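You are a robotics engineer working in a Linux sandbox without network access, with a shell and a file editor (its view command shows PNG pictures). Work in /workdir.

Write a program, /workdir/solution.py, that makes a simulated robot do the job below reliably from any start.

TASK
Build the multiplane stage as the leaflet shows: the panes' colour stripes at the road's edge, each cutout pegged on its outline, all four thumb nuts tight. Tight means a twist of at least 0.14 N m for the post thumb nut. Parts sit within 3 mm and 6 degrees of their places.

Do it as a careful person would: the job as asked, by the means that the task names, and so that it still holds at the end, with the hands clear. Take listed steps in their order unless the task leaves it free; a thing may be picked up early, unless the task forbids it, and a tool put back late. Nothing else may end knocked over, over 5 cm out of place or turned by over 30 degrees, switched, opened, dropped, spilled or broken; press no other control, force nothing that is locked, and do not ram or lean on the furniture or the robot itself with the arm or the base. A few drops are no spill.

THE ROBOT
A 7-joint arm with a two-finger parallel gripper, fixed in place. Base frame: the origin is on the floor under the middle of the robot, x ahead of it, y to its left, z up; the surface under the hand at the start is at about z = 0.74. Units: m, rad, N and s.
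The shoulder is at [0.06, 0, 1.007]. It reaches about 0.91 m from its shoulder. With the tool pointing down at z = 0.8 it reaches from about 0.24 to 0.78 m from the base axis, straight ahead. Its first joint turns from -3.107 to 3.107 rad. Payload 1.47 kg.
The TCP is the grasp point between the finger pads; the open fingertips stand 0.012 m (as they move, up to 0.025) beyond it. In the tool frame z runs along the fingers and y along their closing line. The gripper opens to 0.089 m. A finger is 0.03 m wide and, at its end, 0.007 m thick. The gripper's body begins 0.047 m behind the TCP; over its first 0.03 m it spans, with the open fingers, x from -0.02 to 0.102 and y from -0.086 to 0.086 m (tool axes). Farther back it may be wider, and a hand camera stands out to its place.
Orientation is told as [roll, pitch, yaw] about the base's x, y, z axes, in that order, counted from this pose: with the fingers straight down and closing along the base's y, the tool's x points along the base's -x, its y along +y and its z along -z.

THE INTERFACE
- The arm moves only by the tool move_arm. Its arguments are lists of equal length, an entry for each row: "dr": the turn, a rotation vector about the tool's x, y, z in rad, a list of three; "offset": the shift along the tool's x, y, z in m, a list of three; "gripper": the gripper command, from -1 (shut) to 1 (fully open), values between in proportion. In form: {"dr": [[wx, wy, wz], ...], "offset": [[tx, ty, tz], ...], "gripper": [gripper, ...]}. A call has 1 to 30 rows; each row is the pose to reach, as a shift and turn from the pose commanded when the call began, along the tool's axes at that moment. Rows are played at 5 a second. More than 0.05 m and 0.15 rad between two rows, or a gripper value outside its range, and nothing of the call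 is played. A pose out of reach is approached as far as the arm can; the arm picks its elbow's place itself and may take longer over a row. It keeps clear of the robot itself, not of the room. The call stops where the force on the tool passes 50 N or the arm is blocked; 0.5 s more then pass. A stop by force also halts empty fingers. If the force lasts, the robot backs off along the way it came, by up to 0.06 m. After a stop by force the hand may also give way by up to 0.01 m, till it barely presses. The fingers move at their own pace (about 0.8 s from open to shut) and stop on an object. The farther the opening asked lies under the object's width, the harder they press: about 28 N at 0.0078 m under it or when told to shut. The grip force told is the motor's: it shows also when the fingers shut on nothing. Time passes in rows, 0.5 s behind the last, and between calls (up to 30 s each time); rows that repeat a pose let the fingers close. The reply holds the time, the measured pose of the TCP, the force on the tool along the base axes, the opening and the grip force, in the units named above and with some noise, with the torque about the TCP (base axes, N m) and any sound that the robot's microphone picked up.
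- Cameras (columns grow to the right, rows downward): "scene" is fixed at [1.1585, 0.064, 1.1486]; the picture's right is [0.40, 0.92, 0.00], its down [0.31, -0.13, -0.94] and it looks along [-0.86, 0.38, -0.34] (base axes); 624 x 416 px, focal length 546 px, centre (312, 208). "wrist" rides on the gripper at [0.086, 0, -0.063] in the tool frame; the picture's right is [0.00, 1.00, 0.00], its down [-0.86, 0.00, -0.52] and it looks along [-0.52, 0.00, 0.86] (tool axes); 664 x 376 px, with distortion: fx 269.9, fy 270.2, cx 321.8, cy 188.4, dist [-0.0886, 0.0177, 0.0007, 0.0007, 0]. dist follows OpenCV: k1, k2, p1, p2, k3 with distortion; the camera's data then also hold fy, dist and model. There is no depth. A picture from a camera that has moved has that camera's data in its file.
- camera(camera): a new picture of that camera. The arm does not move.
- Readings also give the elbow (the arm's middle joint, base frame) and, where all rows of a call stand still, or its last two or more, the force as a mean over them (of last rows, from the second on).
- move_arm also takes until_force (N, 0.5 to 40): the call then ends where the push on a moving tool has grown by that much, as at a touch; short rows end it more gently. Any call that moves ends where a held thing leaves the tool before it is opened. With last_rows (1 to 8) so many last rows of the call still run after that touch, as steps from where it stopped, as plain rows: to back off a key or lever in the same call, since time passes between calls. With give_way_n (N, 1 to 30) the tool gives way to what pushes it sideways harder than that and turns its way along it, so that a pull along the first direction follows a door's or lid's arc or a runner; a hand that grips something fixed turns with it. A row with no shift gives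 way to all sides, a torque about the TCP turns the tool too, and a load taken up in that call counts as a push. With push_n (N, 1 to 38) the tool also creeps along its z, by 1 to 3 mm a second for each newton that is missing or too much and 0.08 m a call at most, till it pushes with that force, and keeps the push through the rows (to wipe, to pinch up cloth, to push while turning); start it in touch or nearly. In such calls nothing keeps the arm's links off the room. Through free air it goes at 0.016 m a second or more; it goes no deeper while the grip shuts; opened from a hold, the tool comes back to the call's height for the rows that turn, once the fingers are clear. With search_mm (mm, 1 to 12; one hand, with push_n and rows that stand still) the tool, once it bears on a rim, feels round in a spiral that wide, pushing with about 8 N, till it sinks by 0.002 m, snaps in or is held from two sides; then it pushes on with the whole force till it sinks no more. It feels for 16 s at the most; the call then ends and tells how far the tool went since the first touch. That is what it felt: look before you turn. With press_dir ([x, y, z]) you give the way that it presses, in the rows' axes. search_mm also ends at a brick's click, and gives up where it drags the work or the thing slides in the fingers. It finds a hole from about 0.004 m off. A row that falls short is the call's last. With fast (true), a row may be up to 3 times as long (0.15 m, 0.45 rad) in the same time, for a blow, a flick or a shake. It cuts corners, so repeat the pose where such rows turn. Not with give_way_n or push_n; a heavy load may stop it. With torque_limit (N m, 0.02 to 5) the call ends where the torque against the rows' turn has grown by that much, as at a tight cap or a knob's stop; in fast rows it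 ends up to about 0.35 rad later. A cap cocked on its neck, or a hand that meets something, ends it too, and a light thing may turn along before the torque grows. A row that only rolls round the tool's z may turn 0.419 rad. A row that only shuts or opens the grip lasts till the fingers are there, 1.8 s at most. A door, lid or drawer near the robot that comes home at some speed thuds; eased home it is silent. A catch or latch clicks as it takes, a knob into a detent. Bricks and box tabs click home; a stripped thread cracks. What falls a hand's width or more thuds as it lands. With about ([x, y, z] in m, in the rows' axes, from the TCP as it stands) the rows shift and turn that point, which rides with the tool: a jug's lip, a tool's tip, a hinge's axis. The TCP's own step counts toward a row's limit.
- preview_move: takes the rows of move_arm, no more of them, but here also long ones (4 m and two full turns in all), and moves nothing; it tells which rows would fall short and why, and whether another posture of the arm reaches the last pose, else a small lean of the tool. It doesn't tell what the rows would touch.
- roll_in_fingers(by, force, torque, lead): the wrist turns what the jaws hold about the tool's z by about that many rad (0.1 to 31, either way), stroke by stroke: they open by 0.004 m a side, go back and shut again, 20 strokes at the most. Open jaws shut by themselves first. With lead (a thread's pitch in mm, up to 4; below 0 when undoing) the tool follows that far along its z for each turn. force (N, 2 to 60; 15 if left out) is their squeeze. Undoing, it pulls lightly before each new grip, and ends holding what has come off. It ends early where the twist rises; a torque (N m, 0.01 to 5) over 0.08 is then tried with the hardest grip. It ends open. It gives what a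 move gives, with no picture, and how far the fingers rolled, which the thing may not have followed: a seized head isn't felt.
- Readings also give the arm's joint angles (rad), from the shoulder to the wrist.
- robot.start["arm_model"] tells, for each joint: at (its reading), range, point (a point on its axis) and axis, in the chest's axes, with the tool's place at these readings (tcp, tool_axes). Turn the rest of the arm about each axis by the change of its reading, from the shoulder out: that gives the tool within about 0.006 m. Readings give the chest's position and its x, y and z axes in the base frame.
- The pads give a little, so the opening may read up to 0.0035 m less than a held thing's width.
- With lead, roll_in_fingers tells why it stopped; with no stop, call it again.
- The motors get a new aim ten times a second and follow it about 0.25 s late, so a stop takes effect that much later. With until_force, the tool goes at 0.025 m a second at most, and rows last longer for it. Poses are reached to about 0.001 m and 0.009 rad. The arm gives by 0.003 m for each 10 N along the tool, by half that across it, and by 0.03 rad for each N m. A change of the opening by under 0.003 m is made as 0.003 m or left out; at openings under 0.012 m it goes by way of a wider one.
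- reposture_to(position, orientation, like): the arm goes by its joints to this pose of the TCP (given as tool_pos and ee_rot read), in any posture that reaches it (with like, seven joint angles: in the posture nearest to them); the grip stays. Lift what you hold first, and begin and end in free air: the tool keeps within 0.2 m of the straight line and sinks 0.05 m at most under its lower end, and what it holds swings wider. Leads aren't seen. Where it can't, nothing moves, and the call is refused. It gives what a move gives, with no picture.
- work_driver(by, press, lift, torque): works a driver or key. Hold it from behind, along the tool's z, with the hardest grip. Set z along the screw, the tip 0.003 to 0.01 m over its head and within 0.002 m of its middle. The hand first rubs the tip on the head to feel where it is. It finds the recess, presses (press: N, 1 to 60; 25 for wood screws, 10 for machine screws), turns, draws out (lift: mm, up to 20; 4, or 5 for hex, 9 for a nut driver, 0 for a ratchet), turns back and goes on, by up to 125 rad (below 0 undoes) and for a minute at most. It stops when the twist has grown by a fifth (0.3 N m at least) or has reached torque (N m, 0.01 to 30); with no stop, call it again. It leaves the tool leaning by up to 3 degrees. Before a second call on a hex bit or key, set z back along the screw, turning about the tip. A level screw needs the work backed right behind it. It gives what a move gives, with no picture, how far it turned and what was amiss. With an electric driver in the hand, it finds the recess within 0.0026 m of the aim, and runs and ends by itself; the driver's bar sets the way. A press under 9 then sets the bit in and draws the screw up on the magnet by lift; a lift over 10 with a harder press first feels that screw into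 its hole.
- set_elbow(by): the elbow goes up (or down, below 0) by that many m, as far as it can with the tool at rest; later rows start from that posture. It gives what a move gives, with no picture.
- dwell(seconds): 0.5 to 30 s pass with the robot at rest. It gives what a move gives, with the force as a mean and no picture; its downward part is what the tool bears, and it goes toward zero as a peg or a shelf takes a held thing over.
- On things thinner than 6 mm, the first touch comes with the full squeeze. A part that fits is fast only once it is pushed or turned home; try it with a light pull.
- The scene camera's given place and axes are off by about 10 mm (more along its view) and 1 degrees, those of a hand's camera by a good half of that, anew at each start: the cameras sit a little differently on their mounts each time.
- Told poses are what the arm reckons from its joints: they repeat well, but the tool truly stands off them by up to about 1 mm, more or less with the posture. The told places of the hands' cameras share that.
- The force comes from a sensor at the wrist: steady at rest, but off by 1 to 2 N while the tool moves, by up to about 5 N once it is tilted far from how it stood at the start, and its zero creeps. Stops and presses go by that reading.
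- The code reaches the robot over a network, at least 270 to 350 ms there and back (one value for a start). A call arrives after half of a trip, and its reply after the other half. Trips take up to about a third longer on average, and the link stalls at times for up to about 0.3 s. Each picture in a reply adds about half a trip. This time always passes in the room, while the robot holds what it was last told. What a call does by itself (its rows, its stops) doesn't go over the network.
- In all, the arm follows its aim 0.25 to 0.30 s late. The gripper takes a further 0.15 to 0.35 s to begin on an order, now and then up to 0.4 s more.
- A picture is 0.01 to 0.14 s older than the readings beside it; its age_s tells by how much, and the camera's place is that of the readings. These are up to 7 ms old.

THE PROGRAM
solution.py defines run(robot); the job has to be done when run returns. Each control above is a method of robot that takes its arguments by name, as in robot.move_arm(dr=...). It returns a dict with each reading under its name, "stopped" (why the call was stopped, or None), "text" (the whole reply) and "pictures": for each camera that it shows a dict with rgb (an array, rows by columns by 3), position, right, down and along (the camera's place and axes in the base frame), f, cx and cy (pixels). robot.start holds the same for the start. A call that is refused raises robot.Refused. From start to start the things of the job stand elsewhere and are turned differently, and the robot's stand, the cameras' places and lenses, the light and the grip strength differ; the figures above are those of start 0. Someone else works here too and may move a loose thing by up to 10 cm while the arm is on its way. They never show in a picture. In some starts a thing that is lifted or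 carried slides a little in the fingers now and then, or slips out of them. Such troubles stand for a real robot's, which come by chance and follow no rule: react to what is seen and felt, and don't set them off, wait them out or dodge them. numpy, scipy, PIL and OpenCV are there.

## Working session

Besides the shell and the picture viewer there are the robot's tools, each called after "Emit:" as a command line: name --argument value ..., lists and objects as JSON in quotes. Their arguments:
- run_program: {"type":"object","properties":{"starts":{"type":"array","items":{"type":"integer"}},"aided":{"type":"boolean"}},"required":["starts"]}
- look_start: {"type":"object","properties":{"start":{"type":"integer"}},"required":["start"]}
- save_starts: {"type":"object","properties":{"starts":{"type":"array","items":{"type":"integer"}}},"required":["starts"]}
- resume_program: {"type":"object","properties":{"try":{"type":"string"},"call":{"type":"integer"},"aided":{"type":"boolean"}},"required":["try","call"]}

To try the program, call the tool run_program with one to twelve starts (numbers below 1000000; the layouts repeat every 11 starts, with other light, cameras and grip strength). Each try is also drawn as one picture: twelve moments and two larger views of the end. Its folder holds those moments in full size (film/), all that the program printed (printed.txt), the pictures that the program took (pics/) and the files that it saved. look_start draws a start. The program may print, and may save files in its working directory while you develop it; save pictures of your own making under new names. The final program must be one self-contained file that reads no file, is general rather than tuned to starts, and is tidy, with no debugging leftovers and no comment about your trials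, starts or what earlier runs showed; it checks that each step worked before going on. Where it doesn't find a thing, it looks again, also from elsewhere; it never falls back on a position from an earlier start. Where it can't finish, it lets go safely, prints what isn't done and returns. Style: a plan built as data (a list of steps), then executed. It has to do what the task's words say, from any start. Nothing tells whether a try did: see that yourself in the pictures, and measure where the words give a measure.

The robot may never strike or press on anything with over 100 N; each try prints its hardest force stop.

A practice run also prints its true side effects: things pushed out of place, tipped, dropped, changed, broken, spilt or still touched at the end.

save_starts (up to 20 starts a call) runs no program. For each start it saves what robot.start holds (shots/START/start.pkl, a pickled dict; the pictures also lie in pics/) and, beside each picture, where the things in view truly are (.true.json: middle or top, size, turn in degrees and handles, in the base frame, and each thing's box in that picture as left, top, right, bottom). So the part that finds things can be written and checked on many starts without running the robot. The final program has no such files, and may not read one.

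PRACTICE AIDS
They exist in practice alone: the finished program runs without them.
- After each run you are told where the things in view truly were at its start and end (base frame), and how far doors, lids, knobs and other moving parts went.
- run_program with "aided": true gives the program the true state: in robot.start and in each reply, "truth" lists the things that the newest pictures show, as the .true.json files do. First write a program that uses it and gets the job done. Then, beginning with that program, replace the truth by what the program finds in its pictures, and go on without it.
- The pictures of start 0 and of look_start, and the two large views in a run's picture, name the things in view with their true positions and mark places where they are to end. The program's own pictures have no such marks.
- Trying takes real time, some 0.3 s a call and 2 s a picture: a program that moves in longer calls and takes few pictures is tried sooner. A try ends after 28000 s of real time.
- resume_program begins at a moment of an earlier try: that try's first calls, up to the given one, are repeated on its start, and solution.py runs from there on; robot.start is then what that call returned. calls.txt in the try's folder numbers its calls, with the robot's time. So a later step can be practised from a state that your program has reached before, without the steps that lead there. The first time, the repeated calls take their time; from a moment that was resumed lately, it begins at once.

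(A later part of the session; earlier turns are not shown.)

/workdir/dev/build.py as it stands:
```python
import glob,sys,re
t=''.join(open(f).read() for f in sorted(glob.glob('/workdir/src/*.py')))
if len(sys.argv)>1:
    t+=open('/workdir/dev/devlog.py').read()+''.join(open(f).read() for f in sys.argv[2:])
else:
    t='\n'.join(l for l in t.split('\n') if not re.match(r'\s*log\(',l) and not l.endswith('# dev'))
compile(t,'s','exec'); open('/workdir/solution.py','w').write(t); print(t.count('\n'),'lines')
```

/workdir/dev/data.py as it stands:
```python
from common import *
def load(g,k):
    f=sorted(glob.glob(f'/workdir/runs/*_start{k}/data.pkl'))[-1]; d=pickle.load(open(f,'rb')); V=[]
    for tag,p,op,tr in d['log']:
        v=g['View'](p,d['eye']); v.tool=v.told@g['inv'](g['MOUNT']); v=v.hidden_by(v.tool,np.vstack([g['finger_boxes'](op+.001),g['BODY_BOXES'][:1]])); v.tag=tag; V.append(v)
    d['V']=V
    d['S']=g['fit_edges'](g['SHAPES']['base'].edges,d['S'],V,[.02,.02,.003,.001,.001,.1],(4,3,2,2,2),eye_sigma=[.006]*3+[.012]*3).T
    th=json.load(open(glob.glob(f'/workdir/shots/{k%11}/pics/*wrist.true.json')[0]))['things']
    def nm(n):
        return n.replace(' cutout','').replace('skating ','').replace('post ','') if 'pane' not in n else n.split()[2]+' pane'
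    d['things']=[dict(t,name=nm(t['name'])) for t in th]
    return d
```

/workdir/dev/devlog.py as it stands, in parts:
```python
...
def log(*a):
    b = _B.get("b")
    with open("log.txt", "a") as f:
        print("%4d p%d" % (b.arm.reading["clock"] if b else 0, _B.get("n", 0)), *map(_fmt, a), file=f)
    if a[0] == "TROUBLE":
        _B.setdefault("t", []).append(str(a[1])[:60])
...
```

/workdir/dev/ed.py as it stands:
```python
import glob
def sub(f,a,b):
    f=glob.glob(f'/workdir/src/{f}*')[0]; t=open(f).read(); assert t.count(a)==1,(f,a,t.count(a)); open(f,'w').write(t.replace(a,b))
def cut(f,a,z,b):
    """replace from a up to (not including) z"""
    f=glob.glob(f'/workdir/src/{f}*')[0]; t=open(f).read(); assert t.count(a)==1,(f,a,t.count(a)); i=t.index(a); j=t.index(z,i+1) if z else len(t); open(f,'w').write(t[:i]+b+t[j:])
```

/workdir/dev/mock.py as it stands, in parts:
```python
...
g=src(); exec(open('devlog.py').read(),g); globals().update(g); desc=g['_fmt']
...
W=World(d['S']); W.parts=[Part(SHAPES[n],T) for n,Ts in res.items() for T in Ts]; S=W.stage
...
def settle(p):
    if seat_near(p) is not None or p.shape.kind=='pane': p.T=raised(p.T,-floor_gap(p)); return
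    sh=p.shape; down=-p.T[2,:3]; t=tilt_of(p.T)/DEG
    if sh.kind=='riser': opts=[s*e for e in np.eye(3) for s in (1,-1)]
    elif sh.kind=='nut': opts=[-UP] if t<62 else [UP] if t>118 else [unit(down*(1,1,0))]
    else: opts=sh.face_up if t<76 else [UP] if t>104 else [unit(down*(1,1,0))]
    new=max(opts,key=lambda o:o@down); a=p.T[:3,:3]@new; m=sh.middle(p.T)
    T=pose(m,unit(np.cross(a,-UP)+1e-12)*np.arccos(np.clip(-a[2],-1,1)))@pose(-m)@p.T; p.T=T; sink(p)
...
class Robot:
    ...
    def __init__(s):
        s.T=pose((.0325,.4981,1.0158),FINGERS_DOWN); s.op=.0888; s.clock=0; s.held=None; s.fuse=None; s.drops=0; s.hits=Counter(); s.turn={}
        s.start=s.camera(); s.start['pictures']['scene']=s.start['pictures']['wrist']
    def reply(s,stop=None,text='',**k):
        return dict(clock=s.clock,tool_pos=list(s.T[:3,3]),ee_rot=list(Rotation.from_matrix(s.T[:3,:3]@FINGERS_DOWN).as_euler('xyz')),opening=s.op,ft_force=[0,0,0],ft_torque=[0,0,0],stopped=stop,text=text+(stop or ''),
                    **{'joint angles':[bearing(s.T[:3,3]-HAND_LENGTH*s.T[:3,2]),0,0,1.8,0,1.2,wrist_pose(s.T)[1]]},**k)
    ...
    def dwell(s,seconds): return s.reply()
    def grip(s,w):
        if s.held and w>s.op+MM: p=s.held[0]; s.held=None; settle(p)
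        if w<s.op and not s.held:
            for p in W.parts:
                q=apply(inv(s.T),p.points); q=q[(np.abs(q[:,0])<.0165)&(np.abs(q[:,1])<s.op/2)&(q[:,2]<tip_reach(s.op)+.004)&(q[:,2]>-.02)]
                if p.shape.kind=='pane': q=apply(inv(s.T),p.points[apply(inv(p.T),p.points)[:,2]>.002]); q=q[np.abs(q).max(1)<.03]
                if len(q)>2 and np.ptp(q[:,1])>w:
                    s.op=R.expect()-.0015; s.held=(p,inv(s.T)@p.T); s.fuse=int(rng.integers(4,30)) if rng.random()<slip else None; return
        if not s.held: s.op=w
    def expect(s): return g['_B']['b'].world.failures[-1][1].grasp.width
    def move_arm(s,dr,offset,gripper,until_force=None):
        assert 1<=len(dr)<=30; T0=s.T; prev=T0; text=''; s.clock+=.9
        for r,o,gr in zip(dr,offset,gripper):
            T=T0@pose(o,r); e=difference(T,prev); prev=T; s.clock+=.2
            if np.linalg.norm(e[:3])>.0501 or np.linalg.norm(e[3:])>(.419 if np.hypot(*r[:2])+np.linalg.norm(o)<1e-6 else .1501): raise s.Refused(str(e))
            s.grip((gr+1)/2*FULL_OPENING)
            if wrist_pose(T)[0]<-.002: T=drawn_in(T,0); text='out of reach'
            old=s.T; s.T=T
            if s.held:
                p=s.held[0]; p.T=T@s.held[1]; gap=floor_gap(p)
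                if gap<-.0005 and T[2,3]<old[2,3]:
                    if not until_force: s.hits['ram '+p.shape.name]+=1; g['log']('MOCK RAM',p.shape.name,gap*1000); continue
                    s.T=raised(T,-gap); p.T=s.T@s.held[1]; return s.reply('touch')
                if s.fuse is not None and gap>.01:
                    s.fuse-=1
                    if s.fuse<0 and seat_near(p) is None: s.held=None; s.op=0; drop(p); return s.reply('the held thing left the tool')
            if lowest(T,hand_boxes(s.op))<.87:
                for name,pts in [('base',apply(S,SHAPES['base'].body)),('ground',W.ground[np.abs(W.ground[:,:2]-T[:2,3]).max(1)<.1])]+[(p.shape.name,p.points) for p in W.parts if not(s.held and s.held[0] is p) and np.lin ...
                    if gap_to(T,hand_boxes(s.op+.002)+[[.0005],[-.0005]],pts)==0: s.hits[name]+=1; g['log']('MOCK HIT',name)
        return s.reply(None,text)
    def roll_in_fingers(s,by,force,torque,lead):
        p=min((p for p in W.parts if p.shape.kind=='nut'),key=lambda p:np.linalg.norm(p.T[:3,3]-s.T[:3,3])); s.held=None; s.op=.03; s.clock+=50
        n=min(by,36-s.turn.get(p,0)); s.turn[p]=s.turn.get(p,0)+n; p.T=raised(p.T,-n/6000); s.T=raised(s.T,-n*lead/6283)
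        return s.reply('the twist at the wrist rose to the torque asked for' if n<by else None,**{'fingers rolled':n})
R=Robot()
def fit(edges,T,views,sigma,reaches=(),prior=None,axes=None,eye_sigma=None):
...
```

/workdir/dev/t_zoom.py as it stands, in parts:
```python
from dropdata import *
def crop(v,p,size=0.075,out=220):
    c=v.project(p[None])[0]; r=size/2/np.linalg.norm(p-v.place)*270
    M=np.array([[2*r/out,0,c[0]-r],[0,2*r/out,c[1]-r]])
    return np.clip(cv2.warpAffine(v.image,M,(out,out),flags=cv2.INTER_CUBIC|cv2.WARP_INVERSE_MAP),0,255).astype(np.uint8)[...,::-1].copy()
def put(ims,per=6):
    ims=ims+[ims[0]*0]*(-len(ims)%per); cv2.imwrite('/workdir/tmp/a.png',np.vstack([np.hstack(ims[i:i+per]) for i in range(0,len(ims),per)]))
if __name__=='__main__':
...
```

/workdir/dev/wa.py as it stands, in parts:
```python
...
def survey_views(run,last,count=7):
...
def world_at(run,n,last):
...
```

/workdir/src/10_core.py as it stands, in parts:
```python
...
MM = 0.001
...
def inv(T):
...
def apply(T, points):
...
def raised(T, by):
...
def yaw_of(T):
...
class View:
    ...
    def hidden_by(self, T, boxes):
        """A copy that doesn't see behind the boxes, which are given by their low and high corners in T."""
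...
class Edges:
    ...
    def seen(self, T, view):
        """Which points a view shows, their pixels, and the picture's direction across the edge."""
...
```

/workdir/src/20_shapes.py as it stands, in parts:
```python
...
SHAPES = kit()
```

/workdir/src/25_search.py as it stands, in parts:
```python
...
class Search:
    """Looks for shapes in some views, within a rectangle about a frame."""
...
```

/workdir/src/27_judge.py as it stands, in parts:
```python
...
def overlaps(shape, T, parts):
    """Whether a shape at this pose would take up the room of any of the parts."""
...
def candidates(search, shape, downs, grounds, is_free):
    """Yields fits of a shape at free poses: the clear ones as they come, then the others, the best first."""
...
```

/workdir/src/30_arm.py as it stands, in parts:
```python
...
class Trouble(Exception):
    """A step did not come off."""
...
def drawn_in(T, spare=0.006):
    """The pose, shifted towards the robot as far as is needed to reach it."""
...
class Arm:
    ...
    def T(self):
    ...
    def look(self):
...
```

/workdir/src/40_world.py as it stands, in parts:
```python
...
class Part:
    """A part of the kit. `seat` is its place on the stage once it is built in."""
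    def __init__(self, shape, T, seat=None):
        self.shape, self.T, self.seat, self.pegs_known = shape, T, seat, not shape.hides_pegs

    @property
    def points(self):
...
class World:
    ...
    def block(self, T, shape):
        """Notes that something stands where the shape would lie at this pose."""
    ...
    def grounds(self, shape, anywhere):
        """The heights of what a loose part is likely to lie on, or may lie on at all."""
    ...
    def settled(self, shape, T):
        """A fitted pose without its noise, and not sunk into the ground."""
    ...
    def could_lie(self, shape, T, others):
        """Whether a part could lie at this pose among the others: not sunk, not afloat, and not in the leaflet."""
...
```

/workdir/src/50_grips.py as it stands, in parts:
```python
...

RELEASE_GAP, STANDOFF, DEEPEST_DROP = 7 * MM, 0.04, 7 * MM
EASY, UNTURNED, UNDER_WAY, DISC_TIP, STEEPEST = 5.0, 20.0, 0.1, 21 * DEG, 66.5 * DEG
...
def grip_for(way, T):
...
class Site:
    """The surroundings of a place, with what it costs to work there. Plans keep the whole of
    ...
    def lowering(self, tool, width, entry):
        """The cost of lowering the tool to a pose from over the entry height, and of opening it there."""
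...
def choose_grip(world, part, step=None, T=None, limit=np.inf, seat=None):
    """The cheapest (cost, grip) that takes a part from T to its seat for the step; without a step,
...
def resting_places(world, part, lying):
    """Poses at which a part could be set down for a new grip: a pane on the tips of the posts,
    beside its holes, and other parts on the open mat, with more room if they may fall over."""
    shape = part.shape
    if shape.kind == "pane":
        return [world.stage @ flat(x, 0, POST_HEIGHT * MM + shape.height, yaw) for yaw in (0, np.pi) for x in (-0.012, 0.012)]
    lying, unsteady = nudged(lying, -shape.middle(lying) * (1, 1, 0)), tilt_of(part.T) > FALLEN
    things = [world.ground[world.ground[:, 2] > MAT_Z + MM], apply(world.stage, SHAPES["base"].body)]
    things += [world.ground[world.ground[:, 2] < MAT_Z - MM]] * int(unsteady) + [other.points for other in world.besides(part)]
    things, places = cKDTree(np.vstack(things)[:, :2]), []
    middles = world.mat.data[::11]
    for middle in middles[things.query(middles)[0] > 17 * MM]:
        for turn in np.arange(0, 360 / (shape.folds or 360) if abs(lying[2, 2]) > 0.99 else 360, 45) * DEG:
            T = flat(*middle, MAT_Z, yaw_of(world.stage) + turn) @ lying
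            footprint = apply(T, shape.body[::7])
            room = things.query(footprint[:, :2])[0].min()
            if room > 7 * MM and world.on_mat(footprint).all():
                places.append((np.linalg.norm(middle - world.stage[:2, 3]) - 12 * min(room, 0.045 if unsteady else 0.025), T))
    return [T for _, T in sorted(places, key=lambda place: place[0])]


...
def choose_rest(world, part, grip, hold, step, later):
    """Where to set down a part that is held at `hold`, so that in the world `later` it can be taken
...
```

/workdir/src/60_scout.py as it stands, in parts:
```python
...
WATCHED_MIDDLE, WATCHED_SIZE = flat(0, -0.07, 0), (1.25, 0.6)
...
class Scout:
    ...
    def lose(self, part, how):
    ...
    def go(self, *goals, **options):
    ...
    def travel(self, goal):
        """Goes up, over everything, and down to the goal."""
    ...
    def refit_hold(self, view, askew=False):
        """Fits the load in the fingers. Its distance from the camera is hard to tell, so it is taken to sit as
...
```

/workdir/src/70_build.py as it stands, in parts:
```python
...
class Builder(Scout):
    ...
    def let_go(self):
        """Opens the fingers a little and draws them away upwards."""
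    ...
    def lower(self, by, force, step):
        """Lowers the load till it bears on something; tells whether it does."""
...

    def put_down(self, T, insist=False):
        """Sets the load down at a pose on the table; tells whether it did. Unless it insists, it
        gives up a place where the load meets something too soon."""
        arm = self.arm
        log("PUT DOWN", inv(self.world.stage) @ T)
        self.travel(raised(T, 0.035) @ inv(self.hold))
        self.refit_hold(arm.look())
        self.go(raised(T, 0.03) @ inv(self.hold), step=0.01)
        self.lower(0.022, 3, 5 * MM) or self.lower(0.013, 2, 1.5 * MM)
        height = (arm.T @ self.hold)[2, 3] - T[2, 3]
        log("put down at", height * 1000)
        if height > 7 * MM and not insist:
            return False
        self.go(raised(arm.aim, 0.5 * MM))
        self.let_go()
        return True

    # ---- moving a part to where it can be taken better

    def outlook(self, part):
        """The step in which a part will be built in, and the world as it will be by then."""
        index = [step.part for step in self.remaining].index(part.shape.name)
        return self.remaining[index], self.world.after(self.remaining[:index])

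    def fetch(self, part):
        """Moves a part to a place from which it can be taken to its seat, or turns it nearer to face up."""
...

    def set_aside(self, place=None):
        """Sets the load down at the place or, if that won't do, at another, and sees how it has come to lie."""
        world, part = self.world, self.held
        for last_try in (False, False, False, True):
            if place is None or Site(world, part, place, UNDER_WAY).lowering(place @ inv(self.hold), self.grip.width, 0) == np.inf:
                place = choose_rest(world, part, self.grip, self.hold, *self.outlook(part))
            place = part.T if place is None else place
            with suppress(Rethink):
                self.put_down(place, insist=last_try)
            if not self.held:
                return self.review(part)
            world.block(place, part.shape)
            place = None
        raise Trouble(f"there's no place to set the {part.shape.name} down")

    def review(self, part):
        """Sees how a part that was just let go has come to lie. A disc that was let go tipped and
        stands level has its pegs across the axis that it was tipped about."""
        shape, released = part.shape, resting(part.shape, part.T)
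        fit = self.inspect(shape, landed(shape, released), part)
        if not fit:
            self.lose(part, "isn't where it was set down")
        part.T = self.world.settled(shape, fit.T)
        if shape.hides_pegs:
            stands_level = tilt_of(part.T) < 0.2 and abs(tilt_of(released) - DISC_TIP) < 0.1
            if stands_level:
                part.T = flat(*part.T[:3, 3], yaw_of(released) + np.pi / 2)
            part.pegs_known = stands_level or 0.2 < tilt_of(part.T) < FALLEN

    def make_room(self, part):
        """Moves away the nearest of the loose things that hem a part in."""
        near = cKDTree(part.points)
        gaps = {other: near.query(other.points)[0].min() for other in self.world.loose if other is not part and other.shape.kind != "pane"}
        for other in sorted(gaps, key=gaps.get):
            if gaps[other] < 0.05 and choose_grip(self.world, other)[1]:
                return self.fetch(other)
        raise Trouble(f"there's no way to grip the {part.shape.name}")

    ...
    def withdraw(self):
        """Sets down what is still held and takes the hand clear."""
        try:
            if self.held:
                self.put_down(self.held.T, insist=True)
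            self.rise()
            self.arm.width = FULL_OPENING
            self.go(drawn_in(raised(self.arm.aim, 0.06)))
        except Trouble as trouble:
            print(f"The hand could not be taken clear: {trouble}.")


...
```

```bash
cd /workdir/dev; export OMP_NUM_THREADS=1; python - <<'E'
from ed import *
cut('70','    def put_down(self, T, insist=False):','    # ---- moving a part to where','''    def put_down(self, T, insist=False):
        """Sets the load down at a pose on the table. Unless it insists, it keeps hold where the load meets something too soon."""
        arm = self.arm
        log("PUT DOWN", inv(self.world.stage) @ T)
        self.travel(drawn_in(raised(T, 0.035) @ inv(self.hold), MM))
        self.refit_hold(arm.look())
        self.go(drawn_in(raised(T, 0.03) @ inv(self.hold), MM), step=0.01)
        self.lower(0.022, 3, 5 * MM) or self.lower(0.013, 2, 1.5 * MM)
        height = (arm.T @ self.hold)[2, 3] - T[2, 3]
        log("put down at", height * 1000)
        if insist or height < 7 * MM + self.held.shape.radius / 8:
            self.go(raised(arm.aim, 0.5 * MM))
            self.let_go()

    def put_back(self):
        """Sets the load down with the hand where it took it."""
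        self.put_down(self.grip.tool @ self.hold, insist=True)

''')
cut('70','    def set_aside(self, place=None):','    def review(self, part):','''    def set_aside(self, place=None):
        """Sets the load down at the place, or at another, or else where it was; then sees how it has come to lie."""
        world, part = self.world, self.held
        for _ in range(3):
            if place is None or Site(world, part, place, UNDER_WAY).lowering(place @ inv(self.hold), self.grip.width, 0) == np.inf:
                place = choose_rest(world, part, self.grip, self.hold, *self.outlook(part))
            if place is None:
                break
            with suppress(Rethink):
                self.put_down(place)
            if not self.held:
                return self.review(part)
            world.block(place, part.shape)
            place = None
        self.put_back()
        self.review(part)

''')
sub('70','''                self.put_down(self.held.T, insist=True)''','''                self.put_back()''')
sub('70','''        raise Trouble(f"there's no way to grip the {part.shape.name}")''','''        self.lose(part, "can't be gripped where it lies")''')
E
python - <<'E'
t=open('/workdir/dev/mock.py').read()
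t=t.replace("ft_torque=[0,0,0],stopped","ft_torque=list(-s.T[:3,2]*s.tw),grasp_force=0,stopped").replace("s.turn={}","s.turn={}; s.tw=0")
t=t.replace("def move_arm(s,dr,offset,gripper,until_force=None):","def move_arm(s,dr,offset,gripper,until_force=None,torque_limit=None):")
t=t.replace("(.419 if np.hypot(*r[:2])+np.linalg.norm(o)<1e-6 else .1501)","(.419 if np.hypot(*r[:2])+np.hypot(*o[:2])<1e-6 else .1501)")
t=t.replace("            old=s.T; s.T=T\n","""            if torque_limit and s.held:
                p=s.held[0]; a=abs(yaw_of(inv(s.T)@T)); s.turn[p]=s.turn.get(p,0)+a; s.T=T; p.T=raised(p.T,-a/6000); s.held=(p,inv(T)@p.T)
                if s.turn[p]>36: s.tw=.2; return s.reply('torque')
                continue
            old=s.T; s.T=T
""")
t=t.replace("s.held=None; settle(p)","s.held=None; s.tw=0; p in s.turn or settle(p)")
t=t.replace("def grip(s,w):\n","def grip(s,w):\n")
t=t.replace("s.fuse=int(rng.integers(4,30)) if rng.random()<slip else None","s.fuse=int(rng.integers(4,30)) if rng.random()<slip and p not in s.turn else None")
a=t.index("    def roll_in_fingers"); b=t.index("R=Robot()"); t=t[:a]+t[b:]
open('/workdir/dev/mock.py','w').write(t)
E
(for L in 0 2 4 6 8 10; do timeout 250 python mock.py $L 1 0; done > ../tmp/m_a.txt 2>&1 &); for L in 1 3 5 7 9; do timeout 250 python mock.py $L 1 0; done; sleep 15; cat ../tmp/m_a.txt
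```

```text
L 1 seed 1 The stage is built and its four nuts are tight.
t 1297 cpu 70 troubles None
   drops 0 hits {}
L 3 seed 1 Stopped, because the thumb nut sticks on its thread. Not done: thumb nut.
t 1978 cpu 71 troubles ["the thumb nut isn't where it was set down", "the ramp isn't where it was set down", 'the thumb nut sticks on its thread', 'the thumb nut sticks on its thread', 'the thumb nut sticks on its thread', 'the thumb nut sticks on its thread', 'the thumb nut sticks on its thread', 'the thumb nut sticks on its thread', 'the thumb nut sticks on its thread', 'the thumb nut sticks on its thread', 'the thumb nut sticks on its thread', 'the thumb nut sticks on its thread']
   drops 0 hits {}
L 5 seed 1 Stopped, because the thumb nut sticks on its thread. Not done: thumb nut.
t 1731 cpu 83 troubles ['the thumb nut sticks on its thread', 'the thumb nut sticks on its thread', 'the thumb nut sticks on its thread', 'the thumb nut sticks on its thread', 'the thumb nut sticks on its thread', 'the thumb nut sticks on its thread', 'the thumb nut sticks on its thread', 'the thumb nut sticks on its thread', 'the thumb nut sticks on its thread', 'the thumb nut sticks on its thread']
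   drops 0 hits {'low riser': 3}
L 7 seed 1 Stopped, because the thumb nut sticks on its thread. Not done: thumb nut.
t 1729 cpu 70 troubles ['the thumb nut sticks on its thread', 'the thumb nut sticks on its thread', 'the thumb nut sticks on its thread', 'the thumb nut sticks on its thread', 'the thumb nut sticks on its thread', 'the thumb nut sticks on its thread', 'the thumb nut sticks on its thread', 'the thumb nut sticks on its thread', 'the thumb nut sticks on its thread', 'the thumb nut sticks on its thread']
   drops 0 hits {'tall riser': 4}
L 9 seed 1 Stopped, because no tall riser was found. Not done: tall riser, blue pane, sun, cloud, medium riser, medium riser, green pane, tree, house, low riser, low riser, purple pane, ramp, cat, thumb nut, thumb nut, thumb nut, thumb nut.
t 827 cpu 64 troubles ["the tall riser isn't where it was set down", 'no tall riser was found', 'no tall riser was found', 'no tall riser was found', 'no tall riser was found', 'no tall riser was found', 'no tall riser was found', 'no tall riser was found', 'no tall riser was found', 'no tall riser was found']
   drops 0 hits {'tall riser': 2}
L 0 seed 1 Stopped, because the thumb nut sticks on its thread. Not done: thumb nut.
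t 1673 cpu 50 troubles ['the thumb nut sticks on its thread', 'the thumb nut sticks on its thread', 'the thumb nut sticks on its thread', 'the thumb nut sticks on its thread', 'the thumb nut sticks on its thread', 'the thumb nut sticks on its thread', 'the thumb nut sticks on its thread', 'the thumb nut sticks on its thread', 'the thumb nut sticks on its thread', 'the thumb nut sticks on its thread']
   drops 0 hits {}
L 2 seed 1 The stage is built and its four nuts are tight.
t 1292 cpu 82 troubles None
   drops 0 hits {}
L 4 seed 1 The stage is built and its four nuts are tight.
t 1301 cpu 54 troubles None
   drops 0 hits {}
L 6 seed 1 Stopped, because the blue pane can't be gripped where it lies. Not done: blue pane, sun, cloud, medium riser, medium riser, green pane, tree, house, low riser, low riser, purple pane, ramp, cat, thumb nut, thumb nut, thumb nut, thumb nut.
t 1171 cpu 103 troubles ["the blue pane can't be taken to its seat", "the blue pane can't be gripped where it lies", "the blue pane can't be gripped where it lies", "the blue pane can't be gripped where it lies", "the blue pane can't be gripped where it lies", "the blue pane can't be gripped where it lies", "the blue pane can't be gripped where it lies", "the blue pane can't be gripped where it lies", "the blue pane can't be gripped where it lies", "the blue pane can't be gripped where it lies"]
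   drops 0 hits {}
L 8 seed 1 The stage is built and its four nuts are tight.
t 1318 cpu 45 troubles None
   drops 0 hits {}
```

```bash
cd /workdir/tmp; grep -E "SCREW|stroke|TROUBLE" m5_1/log.txt | sed -n 28,44p | cut -c1-150; echo; grep -B12 -m1 TROUBLE m9_1/log.txt | cut -c1-150; echo;  grep -B8 -m2 TROUBLE m3_1/log.txt | cut -c1-150; echo; grep -E "STEP|TAKE|PUT|TROUBLE|INSPECT" m6_1/log.txt | head -30 | cut -c1-150
```

```text
1169 p0 stroke 30 0
1179 p0 stroke 34.6 0
1189 p0 stroke 38.4 0.2
1219 p0 SCREW 6 -2.11 180
1223 p0 stroke 1.12 0
1232 p0 stroke 1.51 0.2
1232 p0 TROUBLE the thumb nut sticks on its thread
1274 p0 SCREW 5.81 -2.2 180
1279 p0 stroke 3.68 0
1287 p0 stroke 4.06 0.2
1287 p0 TROUBLE the thumb nut sticks on its thread
1329 p0 SCREW 5.45 -2.2 180
1334 p0 stroke 6.24 0
1342 p0 stroke 6.62 0.2
1342 p0 TROUBLE the thumb nut sticks on its thread
1384 p0 SCREW 5.45 -2.2 180
1389 p0 stroke 8.79 0

 366 p0 hold 0.1 [-0.0 0.0 -0.0 0.0 -0.0 -0.0] slid 0.1 [-0.0 0.0 -0.0 -0.0 -0.0 -0.0]
 366 p0 moved 0.1 [-0.0 0.0 -0.0 -0.0 -0.0 -0.0]
 366 p0 PUT DOWN <180.5 -146.5 20.7 y180.0 t0.0>
 372 p0 hold 0.1 [-0.0 -0.0 -0.0 0.0 0.0 -0.0] slid 0.1 [-0.0 -0.0 -0.0 -0.0 0.0 -0.0]
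 372 p0 moved 0.1 [-0.0 -0.0 -0.0 -0.0 0.0 -0.0]
 375 p0 lower False -4.5e-05 [0.0 0.0 0.0] [np.float64(-0.0), np.float64(-0.0), np.float64(0.0)]
 377 p0 lower True 6.46 [0.0 0.0 0.0] [np.float64(-0.0), np.float64(-0.0), np.float64(0.0)]
 378 p0 lower True 6.46 [0.0 0.0 0.0] [np.float64(-0.0), np.float64(-0.0), np.float64(0.0)]
 378 p0 put down at 1.46
 379 p0 MOCK HIT tall riser
 379 p0 MOCK HIT tall riser
 402 p0 INSPECT tall riser
 402 p0 TROUBLE the tall riser isn't where it was set down

 160 p0 PUT DOWN <-65.4 -158.5 2.9 y15.0 t0.0>
 165 p0 hold 0.1 [0.0 0.0 -0.0 0.0 -0.0 -0.0] slid 0.1 [0.0 0.0 -0.0 -0.0 -0.0 -0.0]
 165 p0 moved 0.1 [0.0 0.0 -0.0 -0.0 -0.0 -0.0]
 168 p0 lower False -2.33e-05 [0.0 0.0 0.0] [np.float64(0.0), np.float64(-0.0), np.float64(0.0)]
 170 p0 lower True 5.64 [0.0 0.0 0.0] [np.float64(0.0), np.float64(-0.0), np.float64(0.0)]
 171 p0 lower True 5.64 [0.0 0.0 0.0] [np.float64(0.0), np.float64(-0.0), np.float64(0.0)]
 171 p0 put down at 0.64
 197 p0 INSPECT thumb nut 0.0894 0.1 0 <-65.4 -158.5 4.1 y15.0 t0.0>
 197 p0 TROUBLE the thumb nut isn't where it was set down
--
 378 p0 PUT DOWN <132.5 -2.5 3.9 y0.0 t0.0>
 383 p0 hold 0.1 [0.0 -0.0 -0.0 0.0 0.0 0.0] slid 0.1 [0.0 -0.0 -0.0 0.0 0.0 0.0]
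 383 p0 moved 0.1 [0.0 -0.0 -0.0 0.0 0.0 0.0]
 386 p0 lower False -2.33e-05 [0.0 0.0 0.0] [np.float64(-0.0), np.float64(-0.0), np.float64(0.0)]
 388 p0 lower True 7.55 [0.0 0.0 0.0] [np.float64(-0.0), np.float64(-0.0), np.float64(0.0)]
 389 p0 lower True 7.55 [0.0 0.0 0.0] [np.float64(-0.0), np.float64(-0.0), np.float64(0.0)]
 389 p0 put down at 2.55
 412 p0 INSPECT ramp 0.0894 0.1 0 <132.5 -2.5 6.9 y-0.0 t0.0>
 412 p0 TROUBLE the ramp isn't where it was set down

  38 p0 TAKE thumb nut <114.1 12.2 2.9 y0.0 t0.0> g0,0/75 f1 l0 d10
  53 p0 PUT DOWN <-173.4 -89.5 2.0 y90.0 t0.0>
  94 p0 INSPECT thumb nut 0.716 0.8 0 <-173.4 -89.5 2.0 y90.0 t0.0>
  94 p0 TAKE thumb nut <116.9 -38.2 2.8 y-0.0 t0.0> g0,0/105 f1 l0 d10
 110 p0 PUT DOWN <30.6 -161.5 2.0 y-0.0 t0.0>
 147 p0 INSPECT thumb nut 0.716 0.8 0 <30.6 -161.5 2.0 y0.0 t0.0>
 147 p0 TAKE thumb nut <-115.9 74.2 2.0 y-14.1 t0.0> g0,0/105 f1 l0 d10
 165 p0 PUT DOWN <210.6 -44.5 2.0 y15.0 t0.0>
 205 p0 INSPECT thumb nut 0.716 0.8 0 <210.6 -44.5 2.0 y15.0 t0.0>
 205 p0 STEP tall riser(74,0) 0.105
 205 p0 TAKE tall riser <160.0 -12.8 20.1 y8.3 t0.0> g0,0/0 f0 l0 d13
 241 p0 STEP tall riser(-74,0) 0.727
 241 p0 TAKE tall riser <305.0 -149.7 20.1 y0.0 t0.0> g0,0/0 f0 l0 d13
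 276 p0 STEP blue pane(0,0) 12
 276 p0 TAKE blue pane <351.9 18.1 -2.3 y179.0 t7.7> g97,0/0 f1 l20 d12 sk-20
 290 p0 PUT DOWN <-12.0 -0.0 91.0 y180.0 t0.0>
 318 p0 INSPECT blue pane 0.716 0.8 0 <-17.8 33.2 -8.0 y-160.0 t0.0>
 318 p0 STEP blue pane(0,0) 12
 318 p0 TAKE thumb nut <-129.1 -95.8 2.5 y-1.0 t0.0> g0,0/90 f1 l0 d10
 332 p0 PUT DOWN <144.6 -11.5 2.0 y45.0 t0.0>
 371 p0 INSPECT thumb nut 0.716 0.8 0 <144.6 -11.5 2.0 y45.0 t0.0>
 371 p0 STEP blue pane(0,0) 12
 371 p0 TAKE thumb nut <144.6 -11.5 2.0 y45.0 t0.0> g0,0/90 f1 l0 d10
 388 p0 PUT DOWN <144.6 -11.5 2.0 y45.0 t0.0>
 426 p0 INSPECT thumb nut 0.716 0.8 0 <144.6 -11.5 2.0 y45.0 t0.0>
 426 p0 STEP blue pane(0,0) 12
 426 p0 TAKE thumb nut <144.6 -11.5 2.0 y45.0 t0.0> g0,0/105 f1 l0 d10
 443 p0 PUT DOWN <144.6 -11.5 2.0 y30.0 t0.0>
 481 p0 INSPECT thumb nut 0.716 0.8 0 <144.6 -11.5 2.0 y30.0 t0.0>
 481 p0 STEP blue pane(0,0) 12
```

```bash
cd /workdir/dev; export OMP_NUM_THREADS=1; python - <<'E'
from ed import *
sub('40','''        self.shape, self.T, self.seat, self.pegs_known = shape, T, seat, not shape.hides_pegs
''','''        self.shape, self.T, self.seat = shape, T, seat
        self.pegs_known, self.needs_room = not shape.hides_pegs, False
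''')
sub('50','''    middles = world.mat.data[::11]
''','''    middles = world.mat.data[::11]
    for other in world.loose:
        if other.needs_room and other is not part:
            middles = middles[cKDTree(other.points[:, :2]).query(middles)[0] > NEIGHBOURHOOD + shape.radius]
''')
sub('50','''RELEASE_GAP, STANDOFF, DEEPEST_DROP = 7 * MM, 0.04, 7 * MM''','''RELEASE_GAP, STANDOFF, DEEPEST_DROP, NEIGHBOURHOOD = 7 * MM, 0.04, 7 * MM, 0.05''')
sub('70','''        near = cKDTree(part.points)
''','''        near, part.needs_room = cKDTree(part.points), True
''')
sub('70','''gaps[other] < 0.05 and''','''gaps[other] < NEIGHBOURHOOD and''')
t=open('/workdir/dev/mock.py').read()
a=t.index("            for p in W.parts:\n                q=apply(inv(s.T),p.points)"); b=t.index("        if not s.held: s.op=w")
t=t[:a]+"""            b=g['_B']['b']; tip=apply(s.T,(0,0,.02)); want=b.world.failures[-1]
            cands=[p for p in W.parts if any(want[1].grasp is x for x in p.shape.grasps+p.shape.handles)]
            p=min(cands,key=lambda p:np.linalg.norm(p.points-tip,axis=1).min())
            if np.linalg.norm(p.points-tip,axis=1).min()<.02:
                way=want[1]
                if way.skew or way.roll: p.T=s.T@grip_for(way,p.T).holds[0]
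                s.op=R.expect()-.0015; s.held=(p,inv(s.T)@p.T); s.fuse=int(rng.integers(4,30)) if rng.random()<slip and p not in s.turn else None; return
"""+t[b:]
t=t.replace("ft_torque=list(-s.T[:3,2]*s.tw)","ft_torque=(-s.T[:3,2]*s.tw).tolist()")
open('/workdir/dev/mock.py','w').write(t)
E
(for L in 0 6 10 9; do timeout 250 python mock.py $L 1 0; done > ../tmp/m_a.txt 2>&1 &); for L in 3 5 7 1; do timeout 250 python mock.py $L 1 0; done; sleep 15; cat ../tmp/m_a.txt
```

```text
L 3 seed 1 The stage is built and its four nuts are tight.
t 1238 cpu 68 troubles None
   drops 0 hits {}
L 5 seed 1 The stage is built and its four nuts are tight.
t 1305 cpu 81 troubles None
   drops 0 hits {}
L 7 seed 1 The stage is built and its four nuts are tight.
t 1324 cpu 64 troubles None
   drops 0 hits {}
L 1 seed 1 The stage is built and its four nuts are tight.
t 1296 cpu 74 troubles None
   drops 0 hits {}
L 0 seed 1 The stage is built and its four nuts are tight.
t 1260 cpu 50 troubles None
   drops 0 hits {}
L 6 seed 1 The stage is built and its four nuts are tight.
t 1297 cpu 84 troubles None
   drops 0 hits {}
L 10 seed 1 The stage is built and its four nuts are tight.
t 1288 cpu 91 troubles None
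   drops 0 hits {}
L 10 seed 1 Stopped, because the thumb nut sticks on its thread. Not done: thumb nut.
t 1713 cpu 95 troubles ['the thumb nut sticks on its thread', 'the thumb nut sticks on its thread', 'the thumb nut sticks on its thread', 'the thumb nut sticks on its thread', 'the thumb nut sticks on its thread', 'the thumb nut sticks on its thread', 'the thumb nut sticks on its thread', 'the thumb nut sticks on its thread', 'the thumb nut sticks on its thread', 'the thumb nut sticks on its thread']
   drops 0 hits {'low riser': 4}
```

```bash
cd /workdir/dev; export OMP_NUM_THREADS=1; cat > t_re.py <<'E'
"""t_re.py run n last shape : candidates of a shape in the survey that ends at picture `last`"""
from wa import *
import time
run,n,last,name=sys.argv[1],int(sys.argv[2]),int(sys.argv[3]),sys.argv[4]; tidy=len(sys.argv)>5
w=world_at(run,n,last); sh=SHAPES[name]
if tidy: w.parts=[p for p in w.parts if p.shape is not sh and p.shape.radius>=sh.radius]
else: w.parts=[p for p in w.parts if p.shape is not sh or p.seat is not None]
V=survey_views(run,last)
for p in w.built: V=[v.hidden_by(p.T,p.shape.boxes) for v in V]
se=Search(V,w.stage@WATCHED_MIDDLE,WATCHED_SIZE); t=time.time(); seen=[]
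for k,f in enumerate(candidates(se,sh,sh.face_up if tidy else sh.downs,w.grounds(sh,not tidy),lambda T:w.could_lie(sh,T,w.parts) and not overlaps(sh,T,seen))):
    print(run,name,'%.2f'%f.merit,desc(inv(w.stage)@f.T),round(time.time()-t)); seen.append(Part(sh,f.T))
    if k==4: break
E
grep -n -E " found | missing|INSPECT|TROUBLE" ../runs/016_start69/log.txt | tail -n 42 | head -16 | cut -c1-140
python t_re.py 016_start74 14 13 "tall riser" tidy
python - <<'E'
from wa import *
w=world_at('016_start76',234,224); p=[p for p in w.loose][0]; p.T=w.settled(p.shape,p.T); print(desc(inv(w.stage)@p.T)); c,gr=choose_grip(w,p); print(c,gr and desc(gr))
E
```

```text
296:1433 p173 found thumb nut 0.487 <77.2 -199.6 15.2 y-80.8 t88.2>
297:1457 p176 INSPECT thumb nut 0.344 0.418 0.773 <78.5 -204.4 12.3 y-53.3 t92.6>
298:1457 p176 found thumb nut 0.455 <79.6 -204.9 2.4 y88.0 t89.1>
299:1479 p179 INSPECT thumb nut 0.358 0.434 0.762 <70.6 -205.1 5.8 y84.6 t114.9>
300:1479 p179 missing []
314:1544 p186 INSPECT thumb nut 0.362 0.455 0.856 <170.7 -47.9 -2.2 y-45.2 t92.2>
500:2088 p244 TROUBLE the thumb nut slipped out of the fingers
502:2108 p251 found thumb nut 0.592 <81.0 -128.9 10.2 y-2.6 t9.4>
503:2138 p254 INSPECT thumb nut 0.497 0.633 0.978 <80.8 -128.5 -2.2 y172.6 t179.2>
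504:2138 p254 found thumb nut 0.539 <28.9 43.8 97.8 y-0.2 t88.3>
505:2159 p257 INSPECT thumb nut 0.38 0.458 0 <-18.4 -20.4 98.8 y-42.6 t63.4>
506:2159 p257 found thumb nut 0.486 <-19.3 -6.4 84.8 y-158.0 t104.0>
507:2174 p260 INSPECT thumb nut 0.344 0.519 0 <4.2 2.0 29.8 y29.0 t93.5>
508:2174 p260 missing []
523:2288 p267 INSPECT thumb nut 0.595 0.748 0 <146.8 -113.8 2.6 y9.5 t1.3>
555:2534 p279 INSPECT thumb nut 0.536 0.639 0.715 <157.5 -87.8 -0.6 y-92.6 t91.2>
016_start74 tall riser 0.85 <185.2 -149.7 20.3 y0.0 t1.7> 1
016_start74 tall riser 0.62 <455.1 -138.1 10.8 y167.2 t0.7> 1
<72.5 -76.4 -9.8 y-40.8 t180.0>
16.89213776694203 g0,0/1000 f0 l58 d2 sh-12 axial
```

```bash
cd /workdir/dev; export OMP_NUM_THREADS=1; (timeout 500 python t_drop.py 56 57 58 59 60 > ../tmp/d_a.txt 2>&1 &) ; timeout 500 python t_drop.py 61 62 63 64 65; sleep 10; cat ../tmp/d_a.txt
```

```text
61 green  0.60 t1 -> 0.60 m0.0 t1 -228 -87 11 true t1 e1 9s
61 low ri 0.65 t0 -> 0.55 m1.0 t0 164 -92 -1 true t0 e1 18s
61 cat 0.78 t16 -> 0.76 m0.0 t16 39 -143 -2 true t17 e1 12s
61 house 0.61 t10 -> 0.60 m1.0 t12 -36 -85 -3 true t12 e1 10s
61 thumb  0.57 t9 -> 0.59 m0.8 t178 142 -20 -3 true t0 e281 1s
61 thumb  0.53 t10 -> 0.51 m0.9 t177 -212 -96 -4 true t0 e83 12s
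62 green  0.68 t7 -> 0.66 m0.0 t8 -195 -25 17 true t8 e2 7s
62 low ri 0.83 t0 -> 0.79 m1.0 t0 225 -148 -1 true t0 e2 10s
62 low ri 0.72 t90 -> 0.70 m0.5 t88 461 -120 -9 true t90 e1 15s
62 house 0.77 t157 -> 0.75 m0.8 t157 -42 -69 3 true t157 e3 8s
62 ramp 0.86 t14 -> 0.85 m0.0 t14 61 -76 -2 true t15 e2 6s
62 thumb  0.67 t5 -> 0.61 m0.0 t3 31 -163 -3 true t0 e95 1s
62 thumb  0.61 t88 -> 0.59 m1.0 t88 -82 -98 1 true t0 e69 3s
63 purple 0.74 t4 -> 0.72 m0.0 t3 -314 15 6 true t4 e1 5s
63 medium 0.44 t112 -> 0.25 m-0.8 t26 -16 -275 -2 true t0 e204 27s
63 medium 0.38 t72 -> 0.38 m0.0 t72 148 -151 22 true t0 e21 30s
63 medium 0.31 t80 -> 0.09 m0.0 t92 323 -146 49 true t180 e52 34s
63 low ri 0.74 t2 -> 0.67 m1.0 t1 225 -149 -1 true t0 e1 6s
63 house 0.68 t0 -> 0.69 m1.0 t2 -10 -197 0 true t0 e2 7s
63 tree 0.54 t117 -> 0.48 m1.0 t117 -59 -67 13 true t118 e1 20s
63 thumb  0.70 t0 -> 0.72 m0.0 t2 -137 43 -3 true t0 e93 1s
63 thumb  0.69 t2 -> 0.65 m0.0 t1 -165 -46 -4 true t0 e1 3s
64 green  0.62 t5 -> 0.66 m0.0 t5 -191 -105 8 true t5 e1 6s
64 medium 0.56 t92 -> 0.79 m0.0 t91 172 -64 8 true t92 e1 9s
64 low ri 0.72 t1 -> 0.72 m1.0 t1 225 -147 -2 true t0 e1 6s
64 house 0.33 t8 -> 0.37 m0.9 t8 -129 -81 -4 true t10 e1 27s
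64 house NOT FOUND
64 tree 0.24 t0 -> 0.26 m0.0 t4 -145 -95 0 true t0 e58 19s
64 tree 0.23 t83 -> 0.24 m0.0 t82 21 65 3 true t0 e224 22s
64 tree NOT FOUND
64 thumb  0.64 t1 -> 0.66 m0.0 t1 -41 -91 -4 true t0 e195 2s
64 thumb  0.64 t2 -> 0.67 m0.0 t1 -170 -70 -3 true t0 e324 4s
65 green  0.70 t3 -> 0.71 m0.0 t3 -126 -106 13 true t3 e1 3s
65 medium 0.97 t0 -> 0.99 m1.0 t0 212 -104 2 true t0 e1 9s
65 low ri 0.79 t5 -> 0.84 m1.0 t6 181 -101 5 true t5 e1 5s
65 ramp 0.82 t162 -> 0.82 m0.8 t160 60 -128 6 true t160 e1 5s
65 cloud 0.55 t93 -> 0.87 m0.9 t89 77 -165 4 true t90 e1 4s
65 thumb  0.73 t0 -> 0.70 m0.0 t1 -166 -47 -4 true t0 e228 2s
65 thumb  0.54 t9 -> 0.56 m0.9 t178 -60 -104 -3 true t0 e107 10s
56 purple 0.71 t0 -> 0.73 m0.0 t0 -261 17 6 true t0 e1 7s
56 low ri 0.62 t0 -> 0.54 m1.0 t3 344 -150 -1 true t0 e1 16s
56 low ri 0.68 t3 -> 0.63 m1.0 t1 217 -192 -2 true t0 e1 22s
56 ramp 0.78 t14 -> 0.68 m0.0 t9 16 -133 -1 true t16 e4 7s
56 sun 0.73 t179 -> 0.79 m0.9 t178 21 -262 -12 true t180 e1 3s
56 thumb  0.60 t3 -> 0.62 m0.0 t3 -170 -81 -3 true t0 e1 1s
56 thumb  0.48 t88 -> 0.48 m0.0 t98 543 117 -3 true t0 e741 7s
57 green  0.67 t0 -> 0.67 m0.0 t1 -263 -156 7 true t0 e1 4s
57 medium 0.82 t0 -> 0.64 m1.0 t0 -11 6 45 true t0 e2 12s
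57 medium 0.82 t0 -> 0.81 m1.0 t0 256 -154 3 true t0 e2 15s
57 cat 0.83 t9 -> 0.82 m0.0 t7 33 -87 1 true t9 e3 6s
57 ramp 0.55 t156 -> 0.63 m0.8 t155 68 -85 6 true t158 e2 8s
57 thumb  0.67 t6 -> 0.70 m0.0 t0 132 -141 -3 true t0 e305 1s
57 thumb  0.53 t92 -> 0.59 m0.0 t89 20 -123 0 true t0 e195 9s
58 purple 0.65 t6 -> 0.66 m0.0 t6 -183 11 9 true t6 e1 6s
58 medium 0.73 t0 -> 0.89 m1.0 t5 148 -60 25 true t0 e1 9s
58 low ri 0.74 t1 -> 0.78 m1.0 t0 225 -150 -1 true t0 e1 5s
58 ramp 0.65 t131 -> 0.60 m-0.3 t132 22 -123 -2 true t50 e12 6s
58 cloud 0.27 t36 -> 0.27 m0.0 t36 75 -191 18 true t163 e325 9s
58 cloud NOT FOUND
58 thumb  0.68 t2 -> 0.70 m0.0 t3 -109 -41 -4 true t0 e1 2s
58 thumb  0.44 t86 -> 0.44 m0.0 t86 71 -201 14 true t0 e242 9s
59 blue p 0.66 t0 -> 0.62 m0.0 t0 245 17 6 true t0 e2 4s
59 medium 0.66 t92 -> 0.80 m0.0 t89 147 -76 -2 true t90 e2 9s
59 medium 0.58 t112 -> 0.48 m0.0 t117 493 -270 8 true t90 e398 18s
59 cloud 0.81 t161 -> 0.84 m0.0 t18 120 -112 -3 true t21 e1 4s
59 sun 0.61 t20 -> 0.88 m0.0 t20 -62 -189 -2 true t22 e1 3s
59 thumb  0.59 t5 -> 0.70 m0.0 t0 174 -75 -3 true t0 e169 1s
59 thumb  0.58 t5 -> 0.66 m0.0 t1 117 -151 -2 true t0 e88 3s
60 green  0.57 t7 -> 0.62 m0.0 t7 -352 -176 3 true t7 e1 5s
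60 medium 0.90 t0 -> 0.90 m1.0 t0 270 -126 2 true t0 e2 11s
60 low ri 0.76 t1 -> 0.80 m1.0 t1 249 -149 -1 true t0 e1 6s
60 house 0.78 t169 -> 0.77 m0.9 t169 0 -175 2 true t169 e1 7s
60 ramp 0.82 t90 -> 0.86 m0.9 t89 42 -92 4 true t90 e1 5s
60 thumb  0.68 t1 -> 0.67 m0.0 t6 -134 -95 -4 true t0 e64 1s
60 thumb  0.55 t87 -> 0.65 m0.9 t87 -73 -76 -1 true t0 e123 7s
```

```bash
cd /workdir; export OMP_NUM_THREADS=1; python dev/build.py dev; python -c "import solution"
```

```text
2212 lines
```

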